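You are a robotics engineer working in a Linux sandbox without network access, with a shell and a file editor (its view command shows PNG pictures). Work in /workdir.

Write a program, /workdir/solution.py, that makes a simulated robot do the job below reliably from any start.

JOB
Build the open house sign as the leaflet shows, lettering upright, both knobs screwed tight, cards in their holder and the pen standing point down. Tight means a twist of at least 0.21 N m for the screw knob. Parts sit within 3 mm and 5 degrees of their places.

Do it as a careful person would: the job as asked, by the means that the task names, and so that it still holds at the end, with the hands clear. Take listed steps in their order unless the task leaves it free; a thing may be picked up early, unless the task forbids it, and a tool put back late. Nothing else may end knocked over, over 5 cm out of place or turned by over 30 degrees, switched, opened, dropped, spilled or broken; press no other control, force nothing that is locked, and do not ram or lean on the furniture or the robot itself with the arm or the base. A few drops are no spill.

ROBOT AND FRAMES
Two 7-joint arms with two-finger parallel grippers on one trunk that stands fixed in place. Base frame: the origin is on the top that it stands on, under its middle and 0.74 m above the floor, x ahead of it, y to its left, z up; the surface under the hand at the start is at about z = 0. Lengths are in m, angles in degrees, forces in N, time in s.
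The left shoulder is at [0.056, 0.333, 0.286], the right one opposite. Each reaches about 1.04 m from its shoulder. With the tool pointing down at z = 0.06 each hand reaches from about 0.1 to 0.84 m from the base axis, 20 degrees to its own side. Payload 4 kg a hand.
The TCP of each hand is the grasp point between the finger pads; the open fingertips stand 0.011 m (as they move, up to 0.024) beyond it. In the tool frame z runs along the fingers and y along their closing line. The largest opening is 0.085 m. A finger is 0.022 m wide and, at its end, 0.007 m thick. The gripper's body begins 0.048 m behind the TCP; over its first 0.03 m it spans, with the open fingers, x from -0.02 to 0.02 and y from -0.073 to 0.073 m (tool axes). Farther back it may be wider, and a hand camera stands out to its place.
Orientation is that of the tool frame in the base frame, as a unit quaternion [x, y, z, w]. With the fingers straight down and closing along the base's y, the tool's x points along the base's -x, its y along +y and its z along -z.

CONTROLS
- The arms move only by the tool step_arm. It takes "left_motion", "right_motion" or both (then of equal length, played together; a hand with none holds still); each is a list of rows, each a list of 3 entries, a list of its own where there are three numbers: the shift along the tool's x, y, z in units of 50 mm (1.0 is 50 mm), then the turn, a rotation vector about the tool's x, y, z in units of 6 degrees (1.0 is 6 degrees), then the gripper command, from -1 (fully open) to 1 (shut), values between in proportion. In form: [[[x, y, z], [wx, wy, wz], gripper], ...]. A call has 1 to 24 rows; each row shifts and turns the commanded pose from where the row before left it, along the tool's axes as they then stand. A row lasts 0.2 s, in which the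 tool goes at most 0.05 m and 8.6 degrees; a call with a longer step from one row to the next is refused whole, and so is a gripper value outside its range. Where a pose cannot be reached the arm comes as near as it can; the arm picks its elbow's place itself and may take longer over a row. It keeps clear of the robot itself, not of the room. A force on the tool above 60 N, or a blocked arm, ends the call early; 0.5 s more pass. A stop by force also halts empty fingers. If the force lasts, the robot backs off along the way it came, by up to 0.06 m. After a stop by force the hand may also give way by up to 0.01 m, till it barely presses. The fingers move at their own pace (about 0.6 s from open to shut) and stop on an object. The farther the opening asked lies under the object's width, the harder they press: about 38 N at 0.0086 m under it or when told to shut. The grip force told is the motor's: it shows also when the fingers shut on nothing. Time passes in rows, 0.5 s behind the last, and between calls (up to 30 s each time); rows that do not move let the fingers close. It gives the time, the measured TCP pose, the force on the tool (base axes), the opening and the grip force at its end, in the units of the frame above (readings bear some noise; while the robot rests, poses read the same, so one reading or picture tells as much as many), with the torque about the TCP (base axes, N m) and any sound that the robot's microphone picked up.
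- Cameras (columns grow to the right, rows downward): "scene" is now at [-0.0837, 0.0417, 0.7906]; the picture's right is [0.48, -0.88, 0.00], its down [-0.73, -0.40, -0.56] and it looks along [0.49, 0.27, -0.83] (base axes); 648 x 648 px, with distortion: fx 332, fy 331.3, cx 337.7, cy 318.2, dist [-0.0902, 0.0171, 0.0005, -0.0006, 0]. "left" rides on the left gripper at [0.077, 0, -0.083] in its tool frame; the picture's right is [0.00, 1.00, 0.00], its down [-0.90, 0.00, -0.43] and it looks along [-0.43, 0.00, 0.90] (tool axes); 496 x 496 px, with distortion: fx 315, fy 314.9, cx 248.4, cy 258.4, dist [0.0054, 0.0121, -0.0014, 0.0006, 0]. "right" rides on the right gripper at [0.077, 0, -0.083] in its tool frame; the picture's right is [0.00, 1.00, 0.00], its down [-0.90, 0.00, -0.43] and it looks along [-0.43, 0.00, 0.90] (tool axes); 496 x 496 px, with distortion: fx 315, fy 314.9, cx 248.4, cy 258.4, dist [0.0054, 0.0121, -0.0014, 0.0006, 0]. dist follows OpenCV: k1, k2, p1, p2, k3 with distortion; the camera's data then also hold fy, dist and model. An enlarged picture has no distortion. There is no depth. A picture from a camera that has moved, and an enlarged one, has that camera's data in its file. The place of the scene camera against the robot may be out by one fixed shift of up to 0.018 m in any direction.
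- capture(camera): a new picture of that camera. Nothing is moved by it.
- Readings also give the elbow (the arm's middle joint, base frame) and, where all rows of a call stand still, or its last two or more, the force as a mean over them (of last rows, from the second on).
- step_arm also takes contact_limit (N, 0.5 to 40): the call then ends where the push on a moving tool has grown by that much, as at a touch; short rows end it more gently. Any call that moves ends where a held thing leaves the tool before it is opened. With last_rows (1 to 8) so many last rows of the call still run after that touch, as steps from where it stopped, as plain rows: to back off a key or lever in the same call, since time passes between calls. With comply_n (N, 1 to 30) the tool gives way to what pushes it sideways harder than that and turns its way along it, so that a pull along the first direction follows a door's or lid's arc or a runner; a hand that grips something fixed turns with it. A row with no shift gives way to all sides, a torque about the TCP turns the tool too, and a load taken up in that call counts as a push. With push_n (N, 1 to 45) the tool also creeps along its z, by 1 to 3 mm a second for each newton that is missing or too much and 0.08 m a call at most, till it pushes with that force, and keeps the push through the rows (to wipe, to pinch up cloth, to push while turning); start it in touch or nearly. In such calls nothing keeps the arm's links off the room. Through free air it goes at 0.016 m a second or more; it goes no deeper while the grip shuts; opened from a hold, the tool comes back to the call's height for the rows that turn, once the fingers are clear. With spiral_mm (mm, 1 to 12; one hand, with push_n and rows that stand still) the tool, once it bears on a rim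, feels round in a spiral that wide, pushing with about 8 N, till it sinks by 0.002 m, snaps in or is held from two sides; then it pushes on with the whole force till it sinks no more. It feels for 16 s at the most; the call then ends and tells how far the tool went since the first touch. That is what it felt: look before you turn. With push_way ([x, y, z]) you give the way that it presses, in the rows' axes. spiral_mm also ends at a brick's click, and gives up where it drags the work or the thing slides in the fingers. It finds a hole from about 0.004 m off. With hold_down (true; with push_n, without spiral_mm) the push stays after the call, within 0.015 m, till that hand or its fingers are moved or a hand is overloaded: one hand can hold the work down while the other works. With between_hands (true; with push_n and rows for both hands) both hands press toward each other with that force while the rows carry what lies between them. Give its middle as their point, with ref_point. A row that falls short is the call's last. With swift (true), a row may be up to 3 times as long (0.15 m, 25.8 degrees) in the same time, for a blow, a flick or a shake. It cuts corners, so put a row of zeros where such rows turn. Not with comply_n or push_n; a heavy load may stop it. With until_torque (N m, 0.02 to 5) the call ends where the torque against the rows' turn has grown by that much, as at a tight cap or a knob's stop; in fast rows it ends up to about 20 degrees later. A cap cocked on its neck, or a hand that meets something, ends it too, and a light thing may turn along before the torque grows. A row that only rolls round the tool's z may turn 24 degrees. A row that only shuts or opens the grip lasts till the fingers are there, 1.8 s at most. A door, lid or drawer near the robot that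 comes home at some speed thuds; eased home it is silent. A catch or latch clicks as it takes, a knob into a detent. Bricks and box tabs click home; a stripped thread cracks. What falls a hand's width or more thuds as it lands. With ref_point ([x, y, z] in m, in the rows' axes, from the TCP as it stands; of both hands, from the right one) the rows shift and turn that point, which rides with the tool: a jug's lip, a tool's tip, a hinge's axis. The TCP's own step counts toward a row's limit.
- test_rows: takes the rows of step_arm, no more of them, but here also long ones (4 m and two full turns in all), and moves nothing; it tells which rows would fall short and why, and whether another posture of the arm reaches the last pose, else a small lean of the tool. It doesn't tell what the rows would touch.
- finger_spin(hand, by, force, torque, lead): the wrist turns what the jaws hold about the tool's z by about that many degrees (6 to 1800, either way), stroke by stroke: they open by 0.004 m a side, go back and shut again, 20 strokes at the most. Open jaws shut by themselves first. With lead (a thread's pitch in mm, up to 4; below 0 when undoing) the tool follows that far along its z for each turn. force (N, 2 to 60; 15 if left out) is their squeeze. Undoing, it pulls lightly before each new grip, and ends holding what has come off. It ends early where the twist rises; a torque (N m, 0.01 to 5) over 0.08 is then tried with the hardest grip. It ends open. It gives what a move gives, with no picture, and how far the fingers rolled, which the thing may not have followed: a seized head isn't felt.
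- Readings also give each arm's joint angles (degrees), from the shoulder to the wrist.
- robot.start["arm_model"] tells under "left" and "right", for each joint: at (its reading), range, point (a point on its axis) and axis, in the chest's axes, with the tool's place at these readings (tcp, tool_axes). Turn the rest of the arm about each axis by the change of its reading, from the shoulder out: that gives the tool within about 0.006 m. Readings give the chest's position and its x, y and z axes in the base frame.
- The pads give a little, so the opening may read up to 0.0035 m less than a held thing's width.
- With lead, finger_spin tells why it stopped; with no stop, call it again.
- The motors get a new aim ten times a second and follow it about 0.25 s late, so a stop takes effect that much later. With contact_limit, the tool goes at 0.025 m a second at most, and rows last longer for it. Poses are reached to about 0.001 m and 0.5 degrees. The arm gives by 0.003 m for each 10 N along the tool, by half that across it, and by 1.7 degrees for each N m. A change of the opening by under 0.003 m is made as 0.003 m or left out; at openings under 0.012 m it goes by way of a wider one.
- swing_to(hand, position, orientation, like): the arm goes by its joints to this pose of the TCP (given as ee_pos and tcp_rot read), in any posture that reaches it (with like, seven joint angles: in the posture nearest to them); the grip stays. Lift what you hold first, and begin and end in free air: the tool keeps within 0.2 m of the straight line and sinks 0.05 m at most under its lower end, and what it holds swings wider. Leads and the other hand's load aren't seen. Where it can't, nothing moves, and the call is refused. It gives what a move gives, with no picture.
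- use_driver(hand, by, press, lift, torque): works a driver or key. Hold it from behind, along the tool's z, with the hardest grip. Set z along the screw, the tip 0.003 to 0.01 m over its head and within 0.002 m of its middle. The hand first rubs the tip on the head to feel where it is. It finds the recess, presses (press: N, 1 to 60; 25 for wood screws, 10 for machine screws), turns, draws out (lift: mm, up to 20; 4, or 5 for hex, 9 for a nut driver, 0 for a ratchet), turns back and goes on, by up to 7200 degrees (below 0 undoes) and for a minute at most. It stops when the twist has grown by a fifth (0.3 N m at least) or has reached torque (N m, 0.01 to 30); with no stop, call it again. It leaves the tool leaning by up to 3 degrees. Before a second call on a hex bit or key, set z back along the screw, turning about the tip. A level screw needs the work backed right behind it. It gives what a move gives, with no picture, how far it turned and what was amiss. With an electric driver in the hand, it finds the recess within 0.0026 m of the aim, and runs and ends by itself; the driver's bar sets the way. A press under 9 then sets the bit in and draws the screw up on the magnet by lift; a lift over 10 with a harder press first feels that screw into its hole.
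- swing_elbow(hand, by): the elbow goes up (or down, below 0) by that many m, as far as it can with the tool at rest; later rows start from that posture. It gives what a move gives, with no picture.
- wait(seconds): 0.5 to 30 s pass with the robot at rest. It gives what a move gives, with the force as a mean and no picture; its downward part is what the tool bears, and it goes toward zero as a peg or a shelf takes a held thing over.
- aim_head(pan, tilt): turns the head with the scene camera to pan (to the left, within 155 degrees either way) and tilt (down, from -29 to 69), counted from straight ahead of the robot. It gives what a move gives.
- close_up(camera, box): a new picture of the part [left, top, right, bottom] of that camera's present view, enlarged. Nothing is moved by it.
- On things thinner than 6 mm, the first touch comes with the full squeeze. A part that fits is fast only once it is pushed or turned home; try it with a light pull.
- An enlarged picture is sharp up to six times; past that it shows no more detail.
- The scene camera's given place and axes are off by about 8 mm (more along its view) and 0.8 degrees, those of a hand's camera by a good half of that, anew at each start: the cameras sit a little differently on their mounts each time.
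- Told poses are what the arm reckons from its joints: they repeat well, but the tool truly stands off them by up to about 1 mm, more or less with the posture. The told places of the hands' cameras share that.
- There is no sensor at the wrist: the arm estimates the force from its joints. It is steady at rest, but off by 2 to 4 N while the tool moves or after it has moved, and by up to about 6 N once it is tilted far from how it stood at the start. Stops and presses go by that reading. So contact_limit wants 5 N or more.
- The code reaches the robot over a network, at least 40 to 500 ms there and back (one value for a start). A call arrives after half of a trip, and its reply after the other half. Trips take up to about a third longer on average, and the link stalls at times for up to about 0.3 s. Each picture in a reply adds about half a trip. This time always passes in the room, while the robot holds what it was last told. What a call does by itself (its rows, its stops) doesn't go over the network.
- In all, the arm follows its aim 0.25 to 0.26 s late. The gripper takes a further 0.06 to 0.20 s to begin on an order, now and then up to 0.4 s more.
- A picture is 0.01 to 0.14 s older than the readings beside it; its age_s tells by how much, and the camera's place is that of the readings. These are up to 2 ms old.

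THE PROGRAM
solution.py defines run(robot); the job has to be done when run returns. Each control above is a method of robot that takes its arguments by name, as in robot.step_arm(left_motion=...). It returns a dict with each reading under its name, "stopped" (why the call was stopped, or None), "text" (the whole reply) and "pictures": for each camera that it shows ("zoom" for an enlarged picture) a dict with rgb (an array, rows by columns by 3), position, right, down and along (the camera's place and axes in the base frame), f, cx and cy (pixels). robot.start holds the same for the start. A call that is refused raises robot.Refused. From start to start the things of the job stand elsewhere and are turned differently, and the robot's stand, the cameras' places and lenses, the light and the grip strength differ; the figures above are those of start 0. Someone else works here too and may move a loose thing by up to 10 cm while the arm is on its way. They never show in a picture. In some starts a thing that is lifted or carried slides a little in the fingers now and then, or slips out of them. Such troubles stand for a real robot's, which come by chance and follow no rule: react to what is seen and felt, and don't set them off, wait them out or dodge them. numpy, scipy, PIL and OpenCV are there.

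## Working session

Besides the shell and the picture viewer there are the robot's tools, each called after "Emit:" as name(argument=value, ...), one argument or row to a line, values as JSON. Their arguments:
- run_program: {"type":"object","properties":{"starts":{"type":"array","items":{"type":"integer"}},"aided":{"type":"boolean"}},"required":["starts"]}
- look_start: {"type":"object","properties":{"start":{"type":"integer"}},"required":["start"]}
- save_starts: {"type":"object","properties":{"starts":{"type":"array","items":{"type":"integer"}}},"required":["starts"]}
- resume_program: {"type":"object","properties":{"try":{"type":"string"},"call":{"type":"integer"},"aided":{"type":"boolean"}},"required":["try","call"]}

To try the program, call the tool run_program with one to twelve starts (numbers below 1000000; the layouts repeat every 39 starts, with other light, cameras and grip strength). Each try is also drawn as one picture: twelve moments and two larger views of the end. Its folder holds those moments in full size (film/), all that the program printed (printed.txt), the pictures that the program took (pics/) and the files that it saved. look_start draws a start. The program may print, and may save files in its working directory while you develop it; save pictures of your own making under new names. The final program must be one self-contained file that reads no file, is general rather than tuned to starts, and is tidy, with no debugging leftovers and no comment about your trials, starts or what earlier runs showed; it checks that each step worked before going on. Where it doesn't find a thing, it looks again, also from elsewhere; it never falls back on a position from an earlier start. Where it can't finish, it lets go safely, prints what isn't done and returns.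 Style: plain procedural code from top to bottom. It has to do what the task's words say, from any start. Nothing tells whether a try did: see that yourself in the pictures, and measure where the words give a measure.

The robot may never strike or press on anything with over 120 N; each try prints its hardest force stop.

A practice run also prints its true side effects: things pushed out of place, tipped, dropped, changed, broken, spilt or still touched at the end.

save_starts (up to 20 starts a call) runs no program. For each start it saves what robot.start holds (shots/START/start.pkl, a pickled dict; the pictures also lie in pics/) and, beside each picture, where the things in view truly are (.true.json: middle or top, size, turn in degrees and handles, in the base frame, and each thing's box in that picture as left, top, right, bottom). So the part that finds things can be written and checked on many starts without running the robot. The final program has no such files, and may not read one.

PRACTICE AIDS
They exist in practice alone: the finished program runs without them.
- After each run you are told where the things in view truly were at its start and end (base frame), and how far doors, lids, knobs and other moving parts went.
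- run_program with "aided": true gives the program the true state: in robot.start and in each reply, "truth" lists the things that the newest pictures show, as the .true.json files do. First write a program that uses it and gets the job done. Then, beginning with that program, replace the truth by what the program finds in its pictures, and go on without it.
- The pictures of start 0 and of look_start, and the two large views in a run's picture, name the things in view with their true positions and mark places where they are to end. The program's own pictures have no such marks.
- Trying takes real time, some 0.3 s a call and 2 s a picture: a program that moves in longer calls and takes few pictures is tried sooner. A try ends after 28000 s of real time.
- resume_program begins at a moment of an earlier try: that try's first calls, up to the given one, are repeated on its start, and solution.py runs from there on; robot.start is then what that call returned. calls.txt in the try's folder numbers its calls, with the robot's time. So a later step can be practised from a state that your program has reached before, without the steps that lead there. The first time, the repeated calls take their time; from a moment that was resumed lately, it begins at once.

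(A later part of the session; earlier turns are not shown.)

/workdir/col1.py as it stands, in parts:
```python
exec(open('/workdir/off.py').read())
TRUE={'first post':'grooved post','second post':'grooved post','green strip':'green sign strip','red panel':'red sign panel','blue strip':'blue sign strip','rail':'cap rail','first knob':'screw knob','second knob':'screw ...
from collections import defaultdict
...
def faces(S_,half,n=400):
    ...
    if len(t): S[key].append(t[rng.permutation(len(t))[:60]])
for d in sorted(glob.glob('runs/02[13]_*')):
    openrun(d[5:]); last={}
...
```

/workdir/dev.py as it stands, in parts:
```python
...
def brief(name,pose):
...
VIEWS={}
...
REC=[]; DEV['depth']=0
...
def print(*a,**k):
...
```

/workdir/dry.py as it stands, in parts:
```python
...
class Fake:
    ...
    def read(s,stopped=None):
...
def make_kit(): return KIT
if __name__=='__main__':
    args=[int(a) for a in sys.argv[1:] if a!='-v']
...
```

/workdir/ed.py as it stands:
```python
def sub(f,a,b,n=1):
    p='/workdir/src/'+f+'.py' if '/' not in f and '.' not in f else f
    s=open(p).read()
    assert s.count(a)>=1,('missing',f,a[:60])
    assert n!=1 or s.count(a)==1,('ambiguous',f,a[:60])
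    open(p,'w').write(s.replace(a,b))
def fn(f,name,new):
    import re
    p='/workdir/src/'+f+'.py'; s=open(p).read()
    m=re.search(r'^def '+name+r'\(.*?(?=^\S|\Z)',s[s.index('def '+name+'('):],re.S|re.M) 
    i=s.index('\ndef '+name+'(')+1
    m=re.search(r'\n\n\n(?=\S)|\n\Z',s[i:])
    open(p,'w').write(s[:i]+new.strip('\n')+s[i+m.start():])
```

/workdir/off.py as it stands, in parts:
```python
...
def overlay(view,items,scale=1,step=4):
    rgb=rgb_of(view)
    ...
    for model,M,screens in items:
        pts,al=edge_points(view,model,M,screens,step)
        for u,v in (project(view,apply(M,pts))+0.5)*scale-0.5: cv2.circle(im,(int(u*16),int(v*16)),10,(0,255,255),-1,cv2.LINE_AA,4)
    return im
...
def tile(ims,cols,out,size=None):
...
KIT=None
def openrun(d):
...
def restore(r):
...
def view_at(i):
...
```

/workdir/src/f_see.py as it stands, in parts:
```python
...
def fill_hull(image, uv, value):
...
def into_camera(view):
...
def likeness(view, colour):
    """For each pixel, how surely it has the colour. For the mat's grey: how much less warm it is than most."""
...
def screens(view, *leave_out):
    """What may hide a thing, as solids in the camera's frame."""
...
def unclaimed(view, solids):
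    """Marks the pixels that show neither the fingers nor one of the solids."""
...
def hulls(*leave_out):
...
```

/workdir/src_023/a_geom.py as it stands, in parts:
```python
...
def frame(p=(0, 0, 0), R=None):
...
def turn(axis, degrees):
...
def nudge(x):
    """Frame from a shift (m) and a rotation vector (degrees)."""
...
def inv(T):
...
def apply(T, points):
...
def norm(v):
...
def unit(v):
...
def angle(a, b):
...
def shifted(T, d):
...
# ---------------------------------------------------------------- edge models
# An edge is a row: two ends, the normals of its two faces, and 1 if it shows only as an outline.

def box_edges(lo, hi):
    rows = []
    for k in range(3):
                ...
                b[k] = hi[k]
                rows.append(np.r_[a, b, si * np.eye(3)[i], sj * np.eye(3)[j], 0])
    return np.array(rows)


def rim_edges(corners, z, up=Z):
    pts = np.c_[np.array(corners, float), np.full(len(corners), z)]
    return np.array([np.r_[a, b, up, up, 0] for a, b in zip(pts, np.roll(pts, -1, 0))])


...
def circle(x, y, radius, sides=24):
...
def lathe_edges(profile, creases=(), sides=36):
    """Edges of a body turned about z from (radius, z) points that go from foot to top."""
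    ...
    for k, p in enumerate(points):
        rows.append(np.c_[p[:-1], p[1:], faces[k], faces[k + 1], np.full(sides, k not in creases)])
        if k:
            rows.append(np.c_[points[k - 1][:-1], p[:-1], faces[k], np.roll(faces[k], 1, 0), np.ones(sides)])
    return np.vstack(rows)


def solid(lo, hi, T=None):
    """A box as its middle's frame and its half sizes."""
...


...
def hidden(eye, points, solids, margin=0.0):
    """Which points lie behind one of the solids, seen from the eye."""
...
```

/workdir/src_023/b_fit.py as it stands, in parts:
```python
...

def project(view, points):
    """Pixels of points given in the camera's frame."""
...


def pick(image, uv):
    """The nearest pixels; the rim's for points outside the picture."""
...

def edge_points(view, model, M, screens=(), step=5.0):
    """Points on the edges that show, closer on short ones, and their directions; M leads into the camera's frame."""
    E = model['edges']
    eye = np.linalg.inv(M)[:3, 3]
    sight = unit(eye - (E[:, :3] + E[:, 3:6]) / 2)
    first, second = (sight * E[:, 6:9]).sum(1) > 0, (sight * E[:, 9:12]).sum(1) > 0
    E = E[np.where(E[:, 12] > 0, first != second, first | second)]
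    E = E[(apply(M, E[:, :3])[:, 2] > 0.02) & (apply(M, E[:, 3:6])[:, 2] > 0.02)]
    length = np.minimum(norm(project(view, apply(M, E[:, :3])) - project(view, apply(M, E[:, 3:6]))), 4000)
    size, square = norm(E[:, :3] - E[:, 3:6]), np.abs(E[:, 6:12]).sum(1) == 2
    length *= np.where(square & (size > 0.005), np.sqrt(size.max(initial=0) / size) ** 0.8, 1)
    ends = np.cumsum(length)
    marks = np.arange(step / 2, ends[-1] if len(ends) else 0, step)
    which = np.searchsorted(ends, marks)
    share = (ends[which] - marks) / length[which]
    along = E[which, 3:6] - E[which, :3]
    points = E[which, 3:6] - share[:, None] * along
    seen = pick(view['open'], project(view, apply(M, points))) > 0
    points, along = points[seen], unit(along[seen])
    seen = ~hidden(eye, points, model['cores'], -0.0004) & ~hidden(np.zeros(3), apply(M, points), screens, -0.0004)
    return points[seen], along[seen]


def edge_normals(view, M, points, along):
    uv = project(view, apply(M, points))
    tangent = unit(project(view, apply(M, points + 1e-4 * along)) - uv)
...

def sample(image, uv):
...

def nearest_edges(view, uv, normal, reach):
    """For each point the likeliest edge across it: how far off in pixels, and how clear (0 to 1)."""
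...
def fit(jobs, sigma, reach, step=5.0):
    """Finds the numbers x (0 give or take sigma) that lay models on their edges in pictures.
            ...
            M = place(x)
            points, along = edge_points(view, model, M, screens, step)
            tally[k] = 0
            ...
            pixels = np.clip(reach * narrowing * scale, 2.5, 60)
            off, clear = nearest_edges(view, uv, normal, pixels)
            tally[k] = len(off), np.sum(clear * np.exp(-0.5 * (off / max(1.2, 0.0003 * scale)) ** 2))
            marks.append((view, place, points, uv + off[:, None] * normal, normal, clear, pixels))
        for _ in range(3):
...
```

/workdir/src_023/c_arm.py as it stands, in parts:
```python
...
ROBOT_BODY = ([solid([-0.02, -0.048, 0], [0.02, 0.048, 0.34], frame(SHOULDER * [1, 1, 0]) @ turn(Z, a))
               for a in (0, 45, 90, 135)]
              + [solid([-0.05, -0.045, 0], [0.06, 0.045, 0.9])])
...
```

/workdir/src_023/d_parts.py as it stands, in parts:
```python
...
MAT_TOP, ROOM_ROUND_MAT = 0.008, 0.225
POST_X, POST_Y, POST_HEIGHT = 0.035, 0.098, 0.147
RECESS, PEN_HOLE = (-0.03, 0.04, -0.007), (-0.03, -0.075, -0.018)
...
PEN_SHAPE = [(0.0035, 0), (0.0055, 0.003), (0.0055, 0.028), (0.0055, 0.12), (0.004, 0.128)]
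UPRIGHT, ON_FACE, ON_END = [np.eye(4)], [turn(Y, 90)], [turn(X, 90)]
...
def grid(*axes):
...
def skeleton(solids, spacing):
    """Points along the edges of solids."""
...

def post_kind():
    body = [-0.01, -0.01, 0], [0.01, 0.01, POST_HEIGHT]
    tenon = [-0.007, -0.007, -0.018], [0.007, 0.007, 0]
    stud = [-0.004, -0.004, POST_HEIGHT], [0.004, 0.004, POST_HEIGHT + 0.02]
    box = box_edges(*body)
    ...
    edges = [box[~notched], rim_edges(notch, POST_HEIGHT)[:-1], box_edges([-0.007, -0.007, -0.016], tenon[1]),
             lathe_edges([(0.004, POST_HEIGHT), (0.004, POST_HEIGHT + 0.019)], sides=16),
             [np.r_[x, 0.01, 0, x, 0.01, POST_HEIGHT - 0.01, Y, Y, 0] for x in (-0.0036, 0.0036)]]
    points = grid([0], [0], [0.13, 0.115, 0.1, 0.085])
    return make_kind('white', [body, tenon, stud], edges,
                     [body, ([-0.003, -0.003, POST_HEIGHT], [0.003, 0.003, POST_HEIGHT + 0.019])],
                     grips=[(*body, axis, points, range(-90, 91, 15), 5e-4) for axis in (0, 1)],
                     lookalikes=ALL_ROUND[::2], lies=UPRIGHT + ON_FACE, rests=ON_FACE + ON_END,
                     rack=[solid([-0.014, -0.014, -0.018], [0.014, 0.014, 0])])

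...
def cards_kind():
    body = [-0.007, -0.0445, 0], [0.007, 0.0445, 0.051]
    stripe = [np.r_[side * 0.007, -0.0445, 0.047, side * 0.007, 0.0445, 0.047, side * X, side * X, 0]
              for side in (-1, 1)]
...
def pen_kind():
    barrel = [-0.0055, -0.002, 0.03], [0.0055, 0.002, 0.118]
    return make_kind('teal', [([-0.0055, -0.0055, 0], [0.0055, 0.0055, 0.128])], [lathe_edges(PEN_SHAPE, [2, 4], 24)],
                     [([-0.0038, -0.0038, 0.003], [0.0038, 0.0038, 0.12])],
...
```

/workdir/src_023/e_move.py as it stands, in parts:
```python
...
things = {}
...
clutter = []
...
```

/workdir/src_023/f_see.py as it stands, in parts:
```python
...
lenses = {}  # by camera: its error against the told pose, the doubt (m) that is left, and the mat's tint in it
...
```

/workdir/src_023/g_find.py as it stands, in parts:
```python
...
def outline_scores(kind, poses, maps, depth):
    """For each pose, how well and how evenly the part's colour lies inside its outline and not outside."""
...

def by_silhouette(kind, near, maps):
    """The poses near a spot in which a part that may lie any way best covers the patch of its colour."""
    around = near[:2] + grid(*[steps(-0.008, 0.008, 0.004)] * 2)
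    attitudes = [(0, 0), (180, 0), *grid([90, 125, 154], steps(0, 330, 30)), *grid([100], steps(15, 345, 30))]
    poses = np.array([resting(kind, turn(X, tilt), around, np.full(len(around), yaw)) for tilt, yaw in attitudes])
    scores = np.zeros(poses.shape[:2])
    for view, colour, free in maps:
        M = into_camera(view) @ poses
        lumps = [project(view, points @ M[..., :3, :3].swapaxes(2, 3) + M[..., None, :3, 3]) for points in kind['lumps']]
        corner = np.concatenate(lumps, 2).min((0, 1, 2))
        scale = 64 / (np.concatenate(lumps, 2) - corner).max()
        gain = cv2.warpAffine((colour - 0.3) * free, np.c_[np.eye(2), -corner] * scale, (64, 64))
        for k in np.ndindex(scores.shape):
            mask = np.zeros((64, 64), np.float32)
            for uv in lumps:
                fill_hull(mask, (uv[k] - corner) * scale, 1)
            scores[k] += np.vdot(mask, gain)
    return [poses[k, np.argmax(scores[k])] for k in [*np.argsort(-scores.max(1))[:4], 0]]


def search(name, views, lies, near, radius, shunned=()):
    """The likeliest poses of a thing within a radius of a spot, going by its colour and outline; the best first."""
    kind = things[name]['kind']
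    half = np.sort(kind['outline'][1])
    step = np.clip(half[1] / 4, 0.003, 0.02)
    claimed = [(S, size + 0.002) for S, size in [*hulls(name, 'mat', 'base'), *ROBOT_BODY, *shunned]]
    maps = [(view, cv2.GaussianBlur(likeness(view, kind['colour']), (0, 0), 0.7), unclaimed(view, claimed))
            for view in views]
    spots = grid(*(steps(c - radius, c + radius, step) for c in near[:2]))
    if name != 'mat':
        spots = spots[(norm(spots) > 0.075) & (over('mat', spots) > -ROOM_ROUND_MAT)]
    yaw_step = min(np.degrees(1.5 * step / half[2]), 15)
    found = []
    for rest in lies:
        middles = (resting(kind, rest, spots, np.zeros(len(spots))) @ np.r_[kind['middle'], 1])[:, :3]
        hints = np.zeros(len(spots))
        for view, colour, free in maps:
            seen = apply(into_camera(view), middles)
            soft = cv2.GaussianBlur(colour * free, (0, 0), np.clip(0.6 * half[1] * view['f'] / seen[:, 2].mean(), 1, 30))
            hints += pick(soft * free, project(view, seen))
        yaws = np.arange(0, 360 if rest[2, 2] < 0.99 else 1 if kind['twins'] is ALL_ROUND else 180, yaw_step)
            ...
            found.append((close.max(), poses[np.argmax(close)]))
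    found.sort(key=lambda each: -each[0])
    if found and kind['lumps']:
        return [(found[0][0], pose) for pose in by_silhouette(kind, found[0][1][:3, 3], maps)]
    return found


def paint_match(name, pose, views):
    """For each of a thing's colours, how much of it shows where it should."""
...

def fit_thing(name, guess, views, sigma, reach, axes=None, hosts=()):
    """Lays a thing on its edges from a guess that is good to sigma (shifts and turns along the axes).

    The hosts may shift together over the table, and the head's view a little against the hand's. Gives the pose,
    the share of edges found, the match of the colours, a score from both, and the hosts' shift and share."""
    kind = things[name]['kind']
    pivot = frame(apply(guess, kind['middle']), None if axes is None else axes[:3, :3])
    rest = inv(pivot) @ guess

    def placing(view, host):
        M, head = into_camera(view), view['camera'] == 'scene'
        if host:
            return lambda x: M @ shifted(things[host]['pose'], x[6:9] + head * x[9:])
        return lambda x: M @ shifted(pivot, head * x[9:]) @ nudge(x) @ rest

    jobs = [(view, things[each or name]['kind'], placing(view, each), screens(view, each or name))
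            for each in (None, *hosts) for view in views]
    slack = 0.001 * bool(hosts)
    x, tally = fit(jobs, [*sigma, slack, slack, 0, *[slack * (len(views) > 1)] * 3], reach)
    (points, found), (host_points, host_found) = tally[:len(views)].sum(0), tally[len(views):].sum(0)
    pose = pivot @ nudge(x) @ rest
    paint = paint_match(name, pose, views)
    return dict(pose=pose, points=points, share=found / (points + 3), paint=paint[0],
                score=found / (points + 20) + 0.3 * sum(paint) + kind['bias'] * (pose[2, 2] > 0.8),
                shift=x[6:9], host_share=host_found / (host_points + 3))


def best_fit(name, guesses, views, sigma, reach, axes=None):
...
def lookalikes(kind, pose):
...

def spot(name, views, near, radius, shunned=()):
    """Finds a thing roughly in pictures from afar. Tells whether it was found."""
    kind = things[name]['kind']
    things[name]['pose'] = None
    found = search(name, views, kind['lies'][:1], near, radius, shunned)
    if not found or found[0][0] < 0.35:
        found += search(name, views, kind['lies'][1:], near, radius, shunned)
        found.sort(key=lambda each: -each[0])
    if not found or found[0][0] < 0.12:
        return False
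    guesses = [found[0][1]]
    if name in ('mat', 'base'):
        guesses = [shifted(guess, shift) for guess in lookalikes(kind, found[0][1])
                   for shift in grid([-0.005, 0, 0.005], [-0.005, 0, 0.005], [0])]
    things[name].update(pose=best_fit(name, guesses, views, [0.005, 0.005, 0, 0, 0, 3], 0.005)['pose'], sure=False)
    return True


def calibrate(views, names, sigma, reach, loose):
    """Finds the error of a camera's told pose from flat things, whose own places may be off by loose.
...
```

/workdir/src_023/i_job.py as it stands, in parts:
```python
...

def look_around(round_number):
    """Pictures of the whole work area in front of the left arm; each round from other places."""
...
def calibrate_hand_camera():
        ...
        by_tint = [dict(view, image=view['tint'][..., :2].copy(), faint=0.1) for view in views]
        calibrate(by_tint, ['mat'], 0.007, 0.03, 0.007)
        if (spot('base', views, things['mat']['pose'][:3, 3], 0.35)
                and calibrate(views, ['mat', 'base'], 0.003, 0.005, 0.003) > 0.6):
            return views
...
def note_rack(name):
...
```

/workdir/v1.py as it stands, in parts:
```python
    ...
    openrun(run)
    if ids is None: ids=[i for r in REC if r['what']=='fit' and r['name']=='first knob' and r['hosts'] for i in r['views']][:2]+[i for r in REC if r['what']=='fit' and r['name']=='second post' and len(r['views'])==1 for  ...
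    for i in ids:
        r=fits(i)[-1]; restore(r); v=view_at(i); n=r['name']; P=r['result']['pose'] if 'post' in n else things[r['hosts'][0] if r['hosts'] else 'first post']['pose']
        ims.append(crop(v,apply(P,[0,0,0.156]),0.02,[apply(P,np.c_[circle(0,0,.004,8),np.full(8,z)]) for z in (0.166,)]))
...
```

View /workdir/a.png

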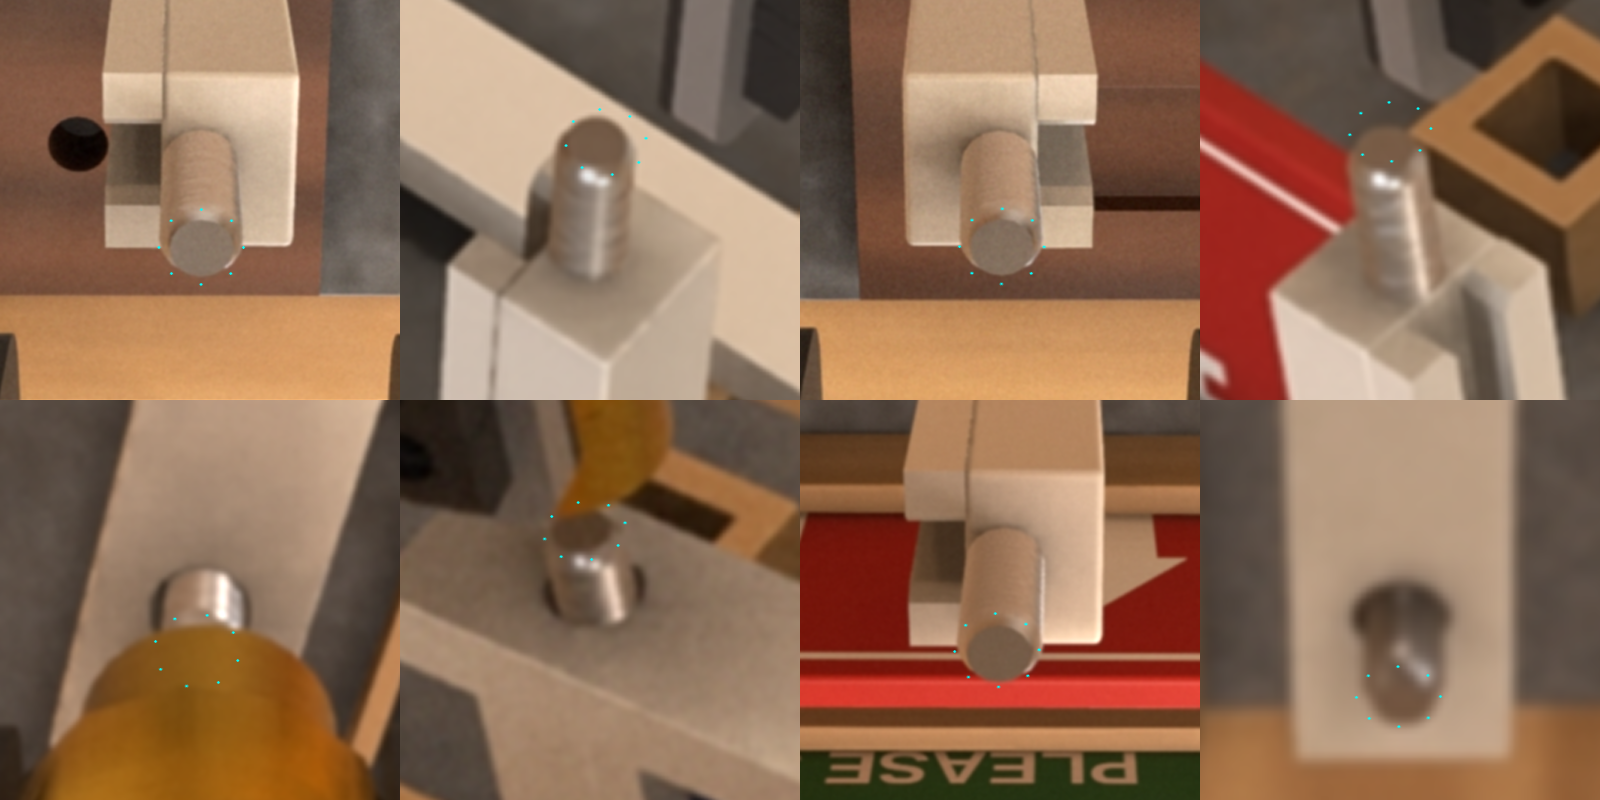

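```bash
cd /workdir
python - <<'E'
exec(open('ed.py').read())
sub('a_geom','# An edge is a row: two ends, the normals of its two faces, and 1 if it shows only as an outline.','''# An edge is a row: two ends, the normals of its two faces, 1 if it shows only as an outline, and 1 if its faces
# have the thing's colour.''')
sub('a_geom','sj * np.eye(3)[j], 0])','sj * np.eye(3)[j], 0, 1])')
sub('a_geom','np.r_[a, b, up, up, 0] for','np.r_[a, b, up, up, 0, 0] for')
sub('a_geom','np.full(sides, k not in creases)])','np.tile([k not in creases, 1], (sides, 1))])')
sub('a_geom','np.roll(faces[k], 1, 0), np.ones(sides)])','np.roll(faces[k], 1, 0), np.ones((sides, 2))])')
sub('a_geom','def solid(lo','''def unpainted(edges):
    return np.c_[edges[:, :13], np.zeros(len(edges))]


def solid(lo''')
sub('d_parts','Y, Y, 0] for x in','Y, Y, 0, 0] for x in')
sub('d_parts','side * X, side * X, 0]','side * X, side * X, 0, 0]')
fn('b_fit','edge_points','''
def edge_points(view, model, M, screens=(), step=5.0):
    """Points on the edges that show, closer on short ones; M leads into the camera's frame.

    Also gives each point's edge, with 1 in the place for outlines wherever it is one in this view."""
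    E = model['edges'].copy()
    eye = np.linalg.inv(M)[:3, 3]
    sight = unit(eye - (E[:, :3] + E[:, 3:6]) / 2)
    first, second = (sight * E[:, 6:9]).sum(1) > 0, (sight * E[:, 9:12]).sum(1) > 0
    shown = np.where(E[:, 12] > 0, first != second, first | second)
    E[:, 12] = first != second
    E = E[shown & (apply(M, E[:, :3])[:, 2] > 0.02) & (apply(M, E[:, 3:6])[:, 2] > 0.02)]
    length = np.minimum(norm(project(view, apply(M, E[:, :3])) - project(view, apply(M, E[:, 3:6]))), 4000)
    size, square = norm(E[:, :3] - E[:, 3:6]), np.abs(E[:, 6:12]).sum(1) == 2
    length *= np.where(square & (size > 0.005), np.sqrt(size.max(initial=0) / size) ** 0.8, 1)
    ends = np.cumsum(length)
    marks = np.arange(step / 2, ends[-1] if len(ends) else 0, step)
    which = np.searchsorted(ends, marks)
    E = E[which]
    points = E[:, 3:6] - ((ends[which] - marks) / length[which])[:, None] * (E[:, 3:6] - E[:, :3])
    seen = pick(view['open'], project(view, apply(M, points))) > 0
    points, E = points[seen], E[seen]
    seen = ~hidden(eye, points, model['cores'], -0.0004) & ~hidden(np.zeros(3), apply(M, points), screens, -0.0004)
    return points[seen], E[seen]
''')
fn('b_fit','edge_normals','''
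def edge_normals(view, M, points, edges):
    """The points' pixels, and the directions across their edges there, which lead out of the thing."""
    uv = project(view, apply(M, points))
    along, out = (project(view, apply(M, points + 1e-4 * unit(way))) - uv
                  for way in (edges[:, 3:6] - edges[:, :3], edges[:, 6:9] + edges[:, 9:12]))
    normal = unit(along)[:, ::-1] * [1, -1]
    return uv, np.where((normal * out).sum(1, keepdims=True) < 0, -normal, normal)
''')
fn('b_fit','nearest_edges','''
def nearest_edges(view, colour, edges, uv, normal, reach, scale):
    """For each point the likeliest edge across it: how far off in pixels, and how clear (0 to 1).

    An edge is likelier with the thing's colour on its inner side and, if it is an outline, not on its outer one."""
    span = int(np.ceil(reach)) + 2
    steps = np.arange(-span, span + 1)
    line = uv[:, None] + steps[None, :, None] * normal[:, None]
    side = (normal[:, ::-1] * [1, -1])[:, None]
    profile = sum(sample(view['image'], line + k * side) for k in (-2, -1, 0, 1, 2)) / 5
    slope = norm(profile[:, 2:] - profile[:, :-2])
    mid, before, after = slope[:, 1:-1], slope[:, :-2], slope[:, 2:]
    clear = mid ** 2 / (mid ** 2 + view['faint'] ** 2) * ((mid >= before) & (mid > after))
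    paint = likeness(view, colour)
    inner = np.maximum(*(sample(paint, line[:, 2:-2] - k * normal[:, None]) for k in (1.5, 3)))
    outer = np.maximum(*(sample(paint, line[:, 2:-2] + k * normal[:, None]) for k in (3, 3 + 0.002 * scale)))
    suits = np.where(edges[:, 12:13] > 0, inner * (1 - 0.65 * outer), np.minimum(inner, outer))
    suits = np.where(edges[:, 13:] > 0, suits + 0.05, 1)
    best = np.argmax(clear * suits * mid ** 0.3 * np.exp(-0.5 * (steps[2:-2] / (0.6 * reach)) ** 2), 1)
    m, b, a, clear, suits = (each[np.arange(len(uv)), best] for each in (mid, before, after, clear, suits))
    fine = np.clip(0.5 * (a - b) / np.maximum(2 * m - a - b, 1e-9), -0.5, 0.5)
    return steps[2:-2][best] + fine, clear * np.minimum(suits / 0.35, 1)
''')
sub('b_fit','points, along = edge_points(view, model, M, screens, step)','points, edges = edge_points(view, model, M, screens, step)')
sub('b_fit','edge_normals(view, M, points, along)','edge_normals(view, M, points, edges)')
sub('b_fit','nearest_edges(view, uv, normal, pixels)',"nearest_edges(view, model['colour'], edges, uv, normal, pixels, scale)")
sub('b_fit',"normal, normal, clear, pixels))","normal, normal, clear / (1 + len(off) / CROWD), pixels))")
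sub('b_fit','def project(','''CROWD = 60  # more points than this on a model in one picture add little: their errors are alike


def project(''')
sub('d_parts',"""             lathe_edges([(0.004, POST_HEIGHT), (0.004, POST_HEIGHT + 0.019)], sides=16),""","""             stud_edges(POST_HEIGHT),""")
sub('d_parts','def post_kind','''def stud_edges(lowest):
    return unpainted(lathe_edges([(0.004, lowest), (0.004, STUD_TOP - 0.002), (0.003, STUD_TOP)], [2], 16))


def post_kind''')
sub('d_parts','POST_X, POST_Y, POST_HEIGHT = 0.035, 0.098, 0.147','POST_X, POST_Y, POST_HEIGHT, STUD_TOP = 0.035, 0.098, 0.147, 0.167')
sub('d_parts','lies=UPRIGHT + ON_FACE, rests=ON_FACE + ON_END,\n                     rack=[solid([-0.014','lies=[frame(0.002 * Z)] + ON_FACE, rests=ON_FACE + ON_END,\n                     rack=[solid([-0.014')
sub('d_parts',"[lathe_edges(PEN_SHAPE, [2, 4], 24)]","[unpainted(lathe_edges(PEN_SHAPE[:3], [], 24)), lathe_edges(PEN_SHAPE[2:], [2], 24)]")
E
cat > m6.py <<'E'
# stud / post dimensions from close hand views
exec(open('/workdir/off.py').read())
for run in ('023_start64','021_start4','021_start6','023_start66','023_start72'):
    openrun(run)
    for r in [r for r in REC if r['what']=='fit' and 'post' in r['name'] and len(r['views'])<=2 and r['axes'] is None and len(r['guesses'])==1]:
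        restore(r); v=view_at(r['views'][0]); n=r['name']; P=r['result']['pose']
        if apply(into_camera(v)@P,[0,0,.16])[2]>0.17 or r['result']['share']<0.7: continue
        k=dict(things[n]['kind']); E=k['edges']; top=E[(E[:,2]>.1469)&(E[:,5]>.1469)&(np.maximum(E[:,2],E[:,5])<.1471)&(norm(E[:,:3]-E[:,3:6])>0.004)]
        k['edges']=top; M=into_camera(v)@P
        x,t=fit([(v,k,lambda x:M@nudge(x),[])],[.002,.002,.002,0,0,2],0.002); M=M@nudge(x)
        out=[]
        for prof,cr,sg in (([(0.003,STUD_TOP-.0001),(0.003,STUD_TOP)],[1],[0,.001,.001,0.1]),([(0.004,.149),(0.004,.163)],[],[0,.001,0,0.1])):
            k['edges']=unpainted(lathe_edges(prof,cr,24)); k['edges']=k['edges'][(k['edges'][:,12]==0)|(abs(k['edges'][:,2]-k['edges'][:,5])>.001)]; k['cores']=[]
            y,t2=fit([(v,k,lambda y:M@frame(y[:3])@np.diag([1+y[3],1+y[3],1,1]),[])],sg,0.001); out+=[(y*[1e3,1e3,1e3,1]).round(2),round(t2[0,1]/t2[0,0],2)]
        print(run,r['call'],round(t[0,1]/t[0,0],2),*out)
E
python m6.py | head -14
```

```text
023_start64 159 0.85 [ 0.    0.01 -0.58  0.01] 0.86 [ 0.    0.08  0.   -0.01] 0.96
023_start64 180 0.87 [ 0.   -0.04 -0.83 -0.  ] 0.95 [ 0.    0.04  0.   -0.01] 0.99
023_start64 209 0.93 [ 0.   -0.03 -0.83 -0.01] 0.93 [0.   0.04 0.   0.01] 0.87
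021_start4 141 0.9 [ 0.   -0.38 -0.41  0.02] 0.99 [ 0.   -0.41  0.    0.01] 0.96
021_start4 149 0.74 [ 0.   -0.   -0.47  0.02] 0.95 [ 0.    0.19  0.   -0.01] 0.99
021_start4 168 0.85 [ 0.   -0.02 -0.95 -0.01] 0.96 [ 0.    0.09  0.   -0.02] 0.98
021_start6 151 0.75 [ 0.   -0.14 -0.48  0.02] 0.86 [ 0.    0.05  0.   -0.01] 0.98
021_start6 178 0.86 [ 0.    0.07 -0.82 -0.01] 0.91 [ 0.    0.2   0.   -0.03] 0.98
021_start6 204 0.89 [ 0.   -0.06 -0.93 -0.01] 0.87 [ 0.   -0.02  0.    0.01] 0.95
023_start66 215 0.84 [ 0.    0.04 -0.64  0.02] 0.96 [0.   0.06 0.   0.  ] 0.99
023_start66 236 0.94 [ 0.   -0.05 -0.83 -0.  ] 0.95 [ 0.    0.02  0.   -0.  ] 0.98
023_start66 245 0.84 [ 0.   -0.46 -0.2   0.01] 0.92 [ 0.   -0.04  0.    0.  ] 0.83
023_start66 265 0.95 [ 0.   -0.32 -0.2   0.  ] 1.0 [0.   0.09 0.   0.01] 0.98
023_start72 138 0.66 [ 0.   -0.08 -0.27  0.03] 0.8 [0.   0.01 0.   0.  ] 0.96
```

```bash
cd /workdir && python - <<'E'
exec(open('ed.py').read())
sub('d_parts','0.098, 0.147, 0.167','0.098, 0.148, 0.167')
sub('d_parts','''def stud_edges(lowest):
    return unpainted(lathe_edges([(0.004, lowest), (0.004, STUD_TOP - 0.002), (0.003, STUD_TOP)], [2], 16))


''','')
sub('d_parts','stud_edges(POST_HEIGHT),','unpainted(lathe_edges([(0.004, POST_HEIGHT), (0.004, STUD_TOP - 0.002), (0.003, STUD_TOP)], [2], 16)),')
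sub('d_parts','[0.004, 0.004, POST_HEIGHT + 0.02]','[0.004, 0.004, STUD_TOP]')
sub('d_parts','[0.003, 0.003, POST_HEIGHT + 0.019]','[0.0028, 0.0028, STUD_TOP - 0.0005]')
sub('d_parts','([-0.003, -0.003, POST_HEIGHT]','([-0.0028, -0.0028, POST_HEIGHT]')
fn('g_find','by_silhouette','''
def by_silhouette(kind, near, maps):
    """The poses with their middle near a point in which a rounded part best covers the patch of its colour."""
    middles = near + grid(*[[-0.004, 0, 0.004]] * 3)
    attitudes = [(0, 0), (180, 0), *grid([25, 60, 90, 125, 154], steps(0, 330, 30)), *grid([100], steps(15, 345, 30))]
    poses = np.array([[frame(middle) @ turn(Z, yaw) @ turn(X, tilt) @ frame(-kind['middle']) for middle in middles]
                      for tilt, yaw in attitudes])
    scores = np.zeros(poses.shape[:2])
    for view, colour, free in maps:
        M = into_camera(view) @ poses
        lumps = [project(view, lump @ M[..., :3, :3].swapaxes(2, 3) + M[..., None, :3, 3]) for lump in kind['lumps']]
        corner = np.concatenate(lumps, 2).min((0, 1, 2))
        scale = 64 / (np.concatenate(lumps, 2) - corner).max()
        gain = cv2.warpAffine((colour - 0.4) * free, np.c_[np.eye(2), -corner] * scale, (64, 64))
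        for k in np.ndindex(scores.shape):
            mask = np.zeros((64, 64), np.float32)
            for uv in lumps:
                fill_hull(mask, (uv[k] - corner) * scale, 1)
            scores[k] += np.vdot(mask, gain)
    return [poses[k, np.argmax(scores[k])] for k in [*np.argsort(-scores.max(1))[:4], 0]]


def tumble(kind, pose, maps):
    """Lets a pose wander in all ways, by ever smaller steps, to where its outline fits best."""
    S, half = kind['outline']
    levers = np.sqrt(half @ half - half ** 2)
    chance = np.random.default_rng(0)
    for spread in (0.012, 0.009, 0.006, 0.004, 0.003, 0.002):
        moves = np.tile(np.eye(4), (1200, 1, 1))
        moves[1:, :3, 3] = chance.normal(0, spread, (1199, 3)) * chance.random((1199, 1))
        moves[1:, :3, :3] = Rotation.from_rotvec(chance.normal(0, spread / levers, (1199, 3)) * 0.7).as_matrix()
        poses = pose @ S @ moves @ inv(S)
        scores = outline_scores(kind, poses, maps, np.clip(spread, 0.002, 0.004))
        pose = poses[np.argmax(scores)]
    return pose


def colour_maps(name, views, shunned=()):
    """For each view: the view, where it shows a thing's colour, and where nothing else lays claim to it."""
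    claimed = [(S, size + 0.002) for S, size in [*hulls(name, 'mat', 'base'), *ROBOT_BODY, *shunned]]
    return [(view, cv2.GaussianBlur(likeness(view, things[name]['kind']['colour']), (0, 0), 0.7),
             unclaimed(view, claimed)) for view in views]
''')
sub('g_find','def search(name, views, lies, near, radius, shunned=()):','def search(name, maps, lies, near, radius):')
sub('g_find','''    claimed = [(S, size + 0.002) for S, size in [*hulls(name, 'mat', 'base'), *ROBOT_BODY, *shunned]]
    maps = [(view, cv2.GaussianBlur(likeness(view, kind['colour']), (0, 0), 0.7), unclaimed(view, claimed))
            for view in views]
    spots = grid(*(steps(c''','''    spots = grid(*(steps(c''')
sub('g_find','''    found.sort(key=lambda each: -each[0])
    if found and kind['lumps']:
        return [(found[0][0], pose) for pose in by_silhouette(kind, found[0][1][:3, 3], maps)]
    return found
''','''    return sorted(found, key=lambda each: -each[0])
''')
fn('g_find','fit_thing','''
def fit_thing(name, guess, views, sigma, reach, axes=None, hosts=()):
    """Lays a thing on its edges from a guess that is good to sigma (shifts and turns along the axes).

    Hosts (names with models) may each shift a little, and so may the head's view against the hand's. Gives the pose,
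    the share of edges found, the match of the colours, a score from both, and the hosts' shifts and shares."""
    kind = things[name]['kind']
    pivot = frame(apply(guess, kind['middle']), None if axes is None else axes[:3, :3])
    rest = inv(pivot) @ guess

    def placing(view, k):
        M, head = into_camera(view), view['camera'] == 'scene'
        if k < 0:
            return lambda x: M @ shifted(pivot, head * x[6:9]) @ nudge(x) @ rest
        return lambda x: M @ shifted(things[hosts[k][0]]['pose'], head * x[6:9] + x[9:].reshape(-1, 3)[k])

    jobs = [(view, model, placing(view, k), screens(view, each))
            for k, (each, model) in enumerate([(name, kind), *hosts], -1) for view in views]
    slack = 0.0007 * any(view['camera'] == 'left' for view in views)
    x, tally = fit(jobs, [*sigma, slack, slack, slack, *[0.0015, 0.0015, 0.0007] * len(hosts)], reach)
    points, found = tally.reshape(-1, len(views), 2).sum(1).T
    pose = pivot @ nudge(x) @ rest
    paint = paint_match(name, pose, views)
    return dict(pose=pose, points=points[0], share=found[0] / (points[0] + 3), paint=paint[0],
                score=found[0] / (points[0] + 20) + 0.3 * sum(paint) + kind['bias'] * (pose[2, 2] > 0.8),
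                shifts=x[9:].reshape(-1, 3), host_shares=found[1:] / (points[1:] + 3))
''')
fn('g_find','spot','''
def spot(name, views, near, radius, shunned=()):
    """Finds a thing roughly in pictures from afar. Tells whether it was found."""
    kind = things[name]['kind']
    things[name]['pose'] = None
    maps = colour_maps(name, views, shunned)
    found = search(name, maps, kind['lies'], near, radius)
    guesses = [pose for score, pose in found[:4] if score > max(0.7 * found[0][0], 0.12)]
    if not guesses:
        return False
    if kind['lumps']:
        guesses = by_silhouette(kind, apply(guesses[0], kind['middle']), maps)
    if name == 'base':
        guesses = lookalikes(kind, guesses[0])
    things[name].update(pose=best_fit(name, guesses, views, [0.005, 0.005, 0, 0, 0, 3], 0.008)['pose'], sure=False)
    return True
''')
fn('g_find','calibrate','''
def calibrate(camera, views, names, sigma, reach, loose):
    """Finds the error of a camera's told pose from standing things, whose own places may be off by loose.

    Gives the share of their edges that this camera shows."""
    def moved(name, x):
        dx, dy, yaw = x[6:].reshape(-1, 3)[names.index(name)]
        return things[name]['pose'] @ nudge([dx, dy, 0, 0, 0, yaw])

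    def placing(view, name):
        M, own = into_camera(view), view['camera'] == camera
        return lambda x: inv(nudge(own * x)) @ M @ moved(name, x)

    jobs = [(view, things[name]['kind'], placing(view, name), screens(view, name)) for view in views for name in names]
    x, tally = fit(jobs, [sigma] * 3 + [sigma * 100] * 3 + [loose, loose, loose * 200] * len(names), reach)
    lenses[camera]['error'] = lenses[camera]['error'] @ nudge(x)
    for name in names:
        things[name]['pose'] = moved(name, x)
    points, found = tally[[job[0]['camera'] == camera for job in jobs]].sum(0)
    return found / (points + 3)
''')
sub('off.py','pts,al=edge_points','pts,_=edge_points')
E
cat > bs.py <<'E'
# survey benchmark: python bs.py [runs]
exec(open('/workdir/off.py').read())
TRUE={'first post':'grooved post','second post':'grooved post','green strip':'green sign strip','red panel':'red sign panel','blue strip':'blue sign strip','rail':'cap rail','first knob':'screw knob','second knob':'screw knob','holder':'card holder','cards':'business card pack','pen':'guest pen','base':'sign base'}
def err(name,pose,truth):
    k=things[name]['kind']; m=apply(pose,k['middle']+([0,0,0.001] if 'post' in name else 0)); c=[t for t in truth if t['name']==TRUE.get(name)]
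    if not c: return None
    t=min(c,key=lambda t:norm(m-t['centre'])); return (m-t['centre'])*1e3,angle(pose[:3,2],Z)-t['tilt'],t
def truth0():
    T={}
    for r in REC:
        if r['what']=='bring': break
        for t in r['truth']:
            if not any(u['name']==t['name'] and norm(np.array(u['centre'])-t['centre'])<0.02 for u in T.values()): T[len(T)]=t
    return list(T.values())
def fresh():
    things.clear(); things.update({n:dict(kind=k,pose=None,rack=[],sure=False,moved=False,tight=False,done=False,doubts=0.0) for n,k in KIT.items()}); clutter[:]=[]
def replay_survey(quiet=False):
    ids=sorted(VIEWS); fresh(); T=truth0()
    far=[view_at(i) for i in ids[:3]]; near=[view_at(i) for i in ids[3:6]]; head=[view_at(i) for i in ids[6:8]]
    globals()['look_around']=lambda n:far
    calibrate_hand_camera()
    def report(tag):
        out=[]
        for n in list(things)[1:]:
            if n=='leaflet': continue
            e=things[n]['pose'] is not None and err(n,things[n]['pose'],T)
            out.append('%s %s'%(n.replace('first ','').replace('second ','')[:4],'NONE' if e is False else '?' if e is None else '%.1f'%norm(e[0])+('/%.0f'%e[1])*int(abs(e[1])>9)))
        if not quiet: print(RUN[-11:],tag,' '.join(out),flush=True)
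    for name in list(things)[2:]:
        spot(name,far,things['mat']['pose'][:3,3],0.5); note_rack(name)
    report('')
    return far,near,head,T,report
if __name__=='__main__':
    for d in sys.argv[1:] or [d[5:] for d in sorted(glob.glob('runs/02[13]_*'))]:
        openrun(d); replay_survey()
E
python - <<'E'
exec(open('/workdir/ed.py').read())
sub('i_job',"calibrate(by_tint, ['mat']","calibrate('left', by_tint, ['mat']")
sub('i_job',"and calibrate(views, ['mat', 'base']","and calibrate('left', views, ['mat', 'base']")
E
time python bs.py
```

```text
/021_start0  base ? rail 0.7 post 1.9 post 1.6 red  11.4 gree 1.8 blue 4.6 pen 2.5 knob 5.0/-90 knob 0.9/-90 hold 51.9/83 card 1.8
/021_start3  base ? rail 1.3 post 0.6 post 0.7 red  2.9 gree 3.0 blue 2.6 pen 0.9 knob 4.5/90 knob 2.0/-30 hold 463.6 card 0.9
/021_start4  base ? rail 1.1 post 2.0 post 2.3 red  8.2 gree 4.4 blue 3.1 pen 0.5 knob 4.1/64 knob 3.9/-30 hold 440.1 card 1.1
/021_start6  base ? rail 63.8 post 166.5/90 post NONE red  1.6 gree 2.6 blue 1.6 pen 0.9 knob 1.6/10 knob 7.8/-30 hold 0.5 card 0.9
/023_start0  base 1.2 rail 1.7 post 1.7 post 1.2 red  1.9 gree 2.0 blue 4.5 pen 2.0 knob 4.8/-90 knob 0.8/-90 hold 51.5/83 card 2.0
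023_start40  base 0.6 rail 1.0 post 1.0 post 2.4 red  12.7 gree 0.6 blue 0.4 pen 0.3 knob 4.4/-157 knob 2.0/-65 hold 7.1 card 1.0
023_start41  base 0.9 rail 1.3 post 0.3 post 0.4 red  0.4 gree 3.2 blue 1.8 pen 1.3 knob 8.3/64 knob 3.8/90 hold 465.4 card 7.6
023_start51  base 0.5 rail 1.8 post 2.9 post 3.0 red  8.7 gree 4.6 blue 19.8 pen 1.1 knob 1.0/10 knob 4.3/-98 hold 5.2 card 1.9
023_start54  base 0.7 rail 55.2 post 1.1 post 604.9/90 red  1.5 gree 0.9 blue 1.2 pen 0.5 knob 4.0/64 knob 7.8/35 hold 4.7/-25 card 708.7
023_start55  base 0.8 rail 0.3 post 0.2 post 1.7 red  1.0 gree 1.6 blue 2.0 pen 1.0 knob 7.0/-74 knob 1.3 hold 7.0/-16 card 1.0
023_start59  base 0.9 rail 0.5 post 1.6 post 0.9 red  2.9 gree 2.4 blue 1.6 pen 0.3 knob 1.5/64 knob 4.9/10 hold 0.9 card 0.6
023_start64  base 5.9 rail 0.9 post 0.4 post 1.4 red  6.9 gree 1.2 blue 3.7 pen 1.2 knob 7.9/64 knob 3.7/-65 hold 318.4 card 13.1/-10
023_start66  base 0.5 rail 0.4 post 0.8 post 1.0 red  6.5 gree 1.4 blue 2.2 pen 0.8 knob 1.2/-30 knob 1.4 hold 27.1 card 1.2
023_start67  base 0.5 rail 0.6 post 2.2 post 0.4 red  0.3 gree 1.8 blue 2.7 pen 1.9 knob 2.9/64 knob 8.2/64 hold 435.6 card 1.4
/023_start7  base 0.7 rail 1.9 post 0.7 post 1.0 red  0.8 gree 0.9 blue 1.1 pen 0.6 knob 1.1/64 knob 2.1/-90 hold 0.3 card 0.9
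023_start72  base 0.5 rail 66.1 post 1.5 post 151.9/90 red  1.7 gree 2.0 blue 1.8 pen 0.4 knob 3.9/64 knob 1.4/64 hold 373.4 card 717.2
real	2m9.376s
user	2m28.904s
sys	0m0.428s
```

```bash
cd /workdir && cat > d1.py <<'E'
__name__='x'; exec(open('/workdir/bs.py').read())
openrun(sys.argv[1]); far,near,head,T,report=replay_survey(True); name=sys.argv[2]
names=list(things); keep={n:(things[n]['pose'],things[n]['rack']) for n in names}
for n in names[names.index(name):]: things[n].update(pose=None,rack=[])
k=things[name]['kind']; maps=colour_maps(name,far); F=search(name,maps,k['lies'],things['mat']['pose'][:3,3],0.5)
for s,P in F[:6]:
    r=fit_thing(name,P,far,[.005,.005,0,0,0,3],0.008); print('%.2f'%s,brief(name,P),'->',brief(name,r['pose']),'sh %.2f p %.2f sc %.2f n %d'%(r['share'],r['paint'],r['score'],r['points']))
print([t for t in T if t['name']==TRUE[name]])
ims=[]
for v,c,f in maps:
    im=np.dstack([c*255,c*255*f,c*255*f+60*(1-f)]).clip(0,255).astype(np.uint8).copy()
    for (s,P),col in zip(F[:3],[(0,255,0),(255,255,0),(0,160,255)]):
        for u,w in project(v,apply(into_camera(v)@P,skeleton([k['outline']],0.004))): cv2.circle(im,(int(u),int(w)),0,col,-1)
    ims.append(im)
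tile(ims,3,'a.png')
E
python d1.py 023_start54 rail
```

```text
0.43 (0.4304 0.3752 0.0250 yaw -90.1 tilt 0.0) -> (0.4307 0.3768 0.0250 yaw -90.1 tilt 0.0) sh 0.47 p 0.64 sc 0.63 n 248
0.41 (0.4314 0.3852 0.0250 yaw 90.0 tilt 0.0) -> (0.4307 0.3848 0.0250 yaw 90.0 tilt 0.0) sh 0.48 p 0.63 sc 0.64 n 249
0.37 (0.4304 0.3493 0.0250 yaw -90.8 tilt 0.0) -> (0.4306 0.3488 0.0250 yaw -90.2 tilt 0.0) sh 0.41 p 0.55 sc 0.55 n 246
0.32 (0.4324 0.3812 0.0130 yaw 90.7 tilt 0.0) -> (0.4335 0.3831 0.0130 yaw 89.9 tilt 0.0) sh 0.35 p 0.56 sc 0.50 n 277
0.32 (0.4324 0.3812 0.0130 yaw -89.4 tilt 0.0) -> (0.4335 0.3832 0.0130 yaw -90.2 tilt 0.0) sh 0.35 p 0.56 sc 0.50 n 278
0.28 (0.4334 0.3473 0.0130 yaw 90.7 tilt 0.0) -> (0.4334 0.3473 0.0130 yaw 89.8 tilt 0.0) sh 0.30 p 0.53 sc 0.44 n 274
[{'name': 'cap rail', 'centre': [0.43, 0.44, 0.025], 'size': [0.236, 0.022, 0.01], 'yaw': -90.0, 'tilt': 0, 'foot_top_z': [0.02, 0.03]}]
```

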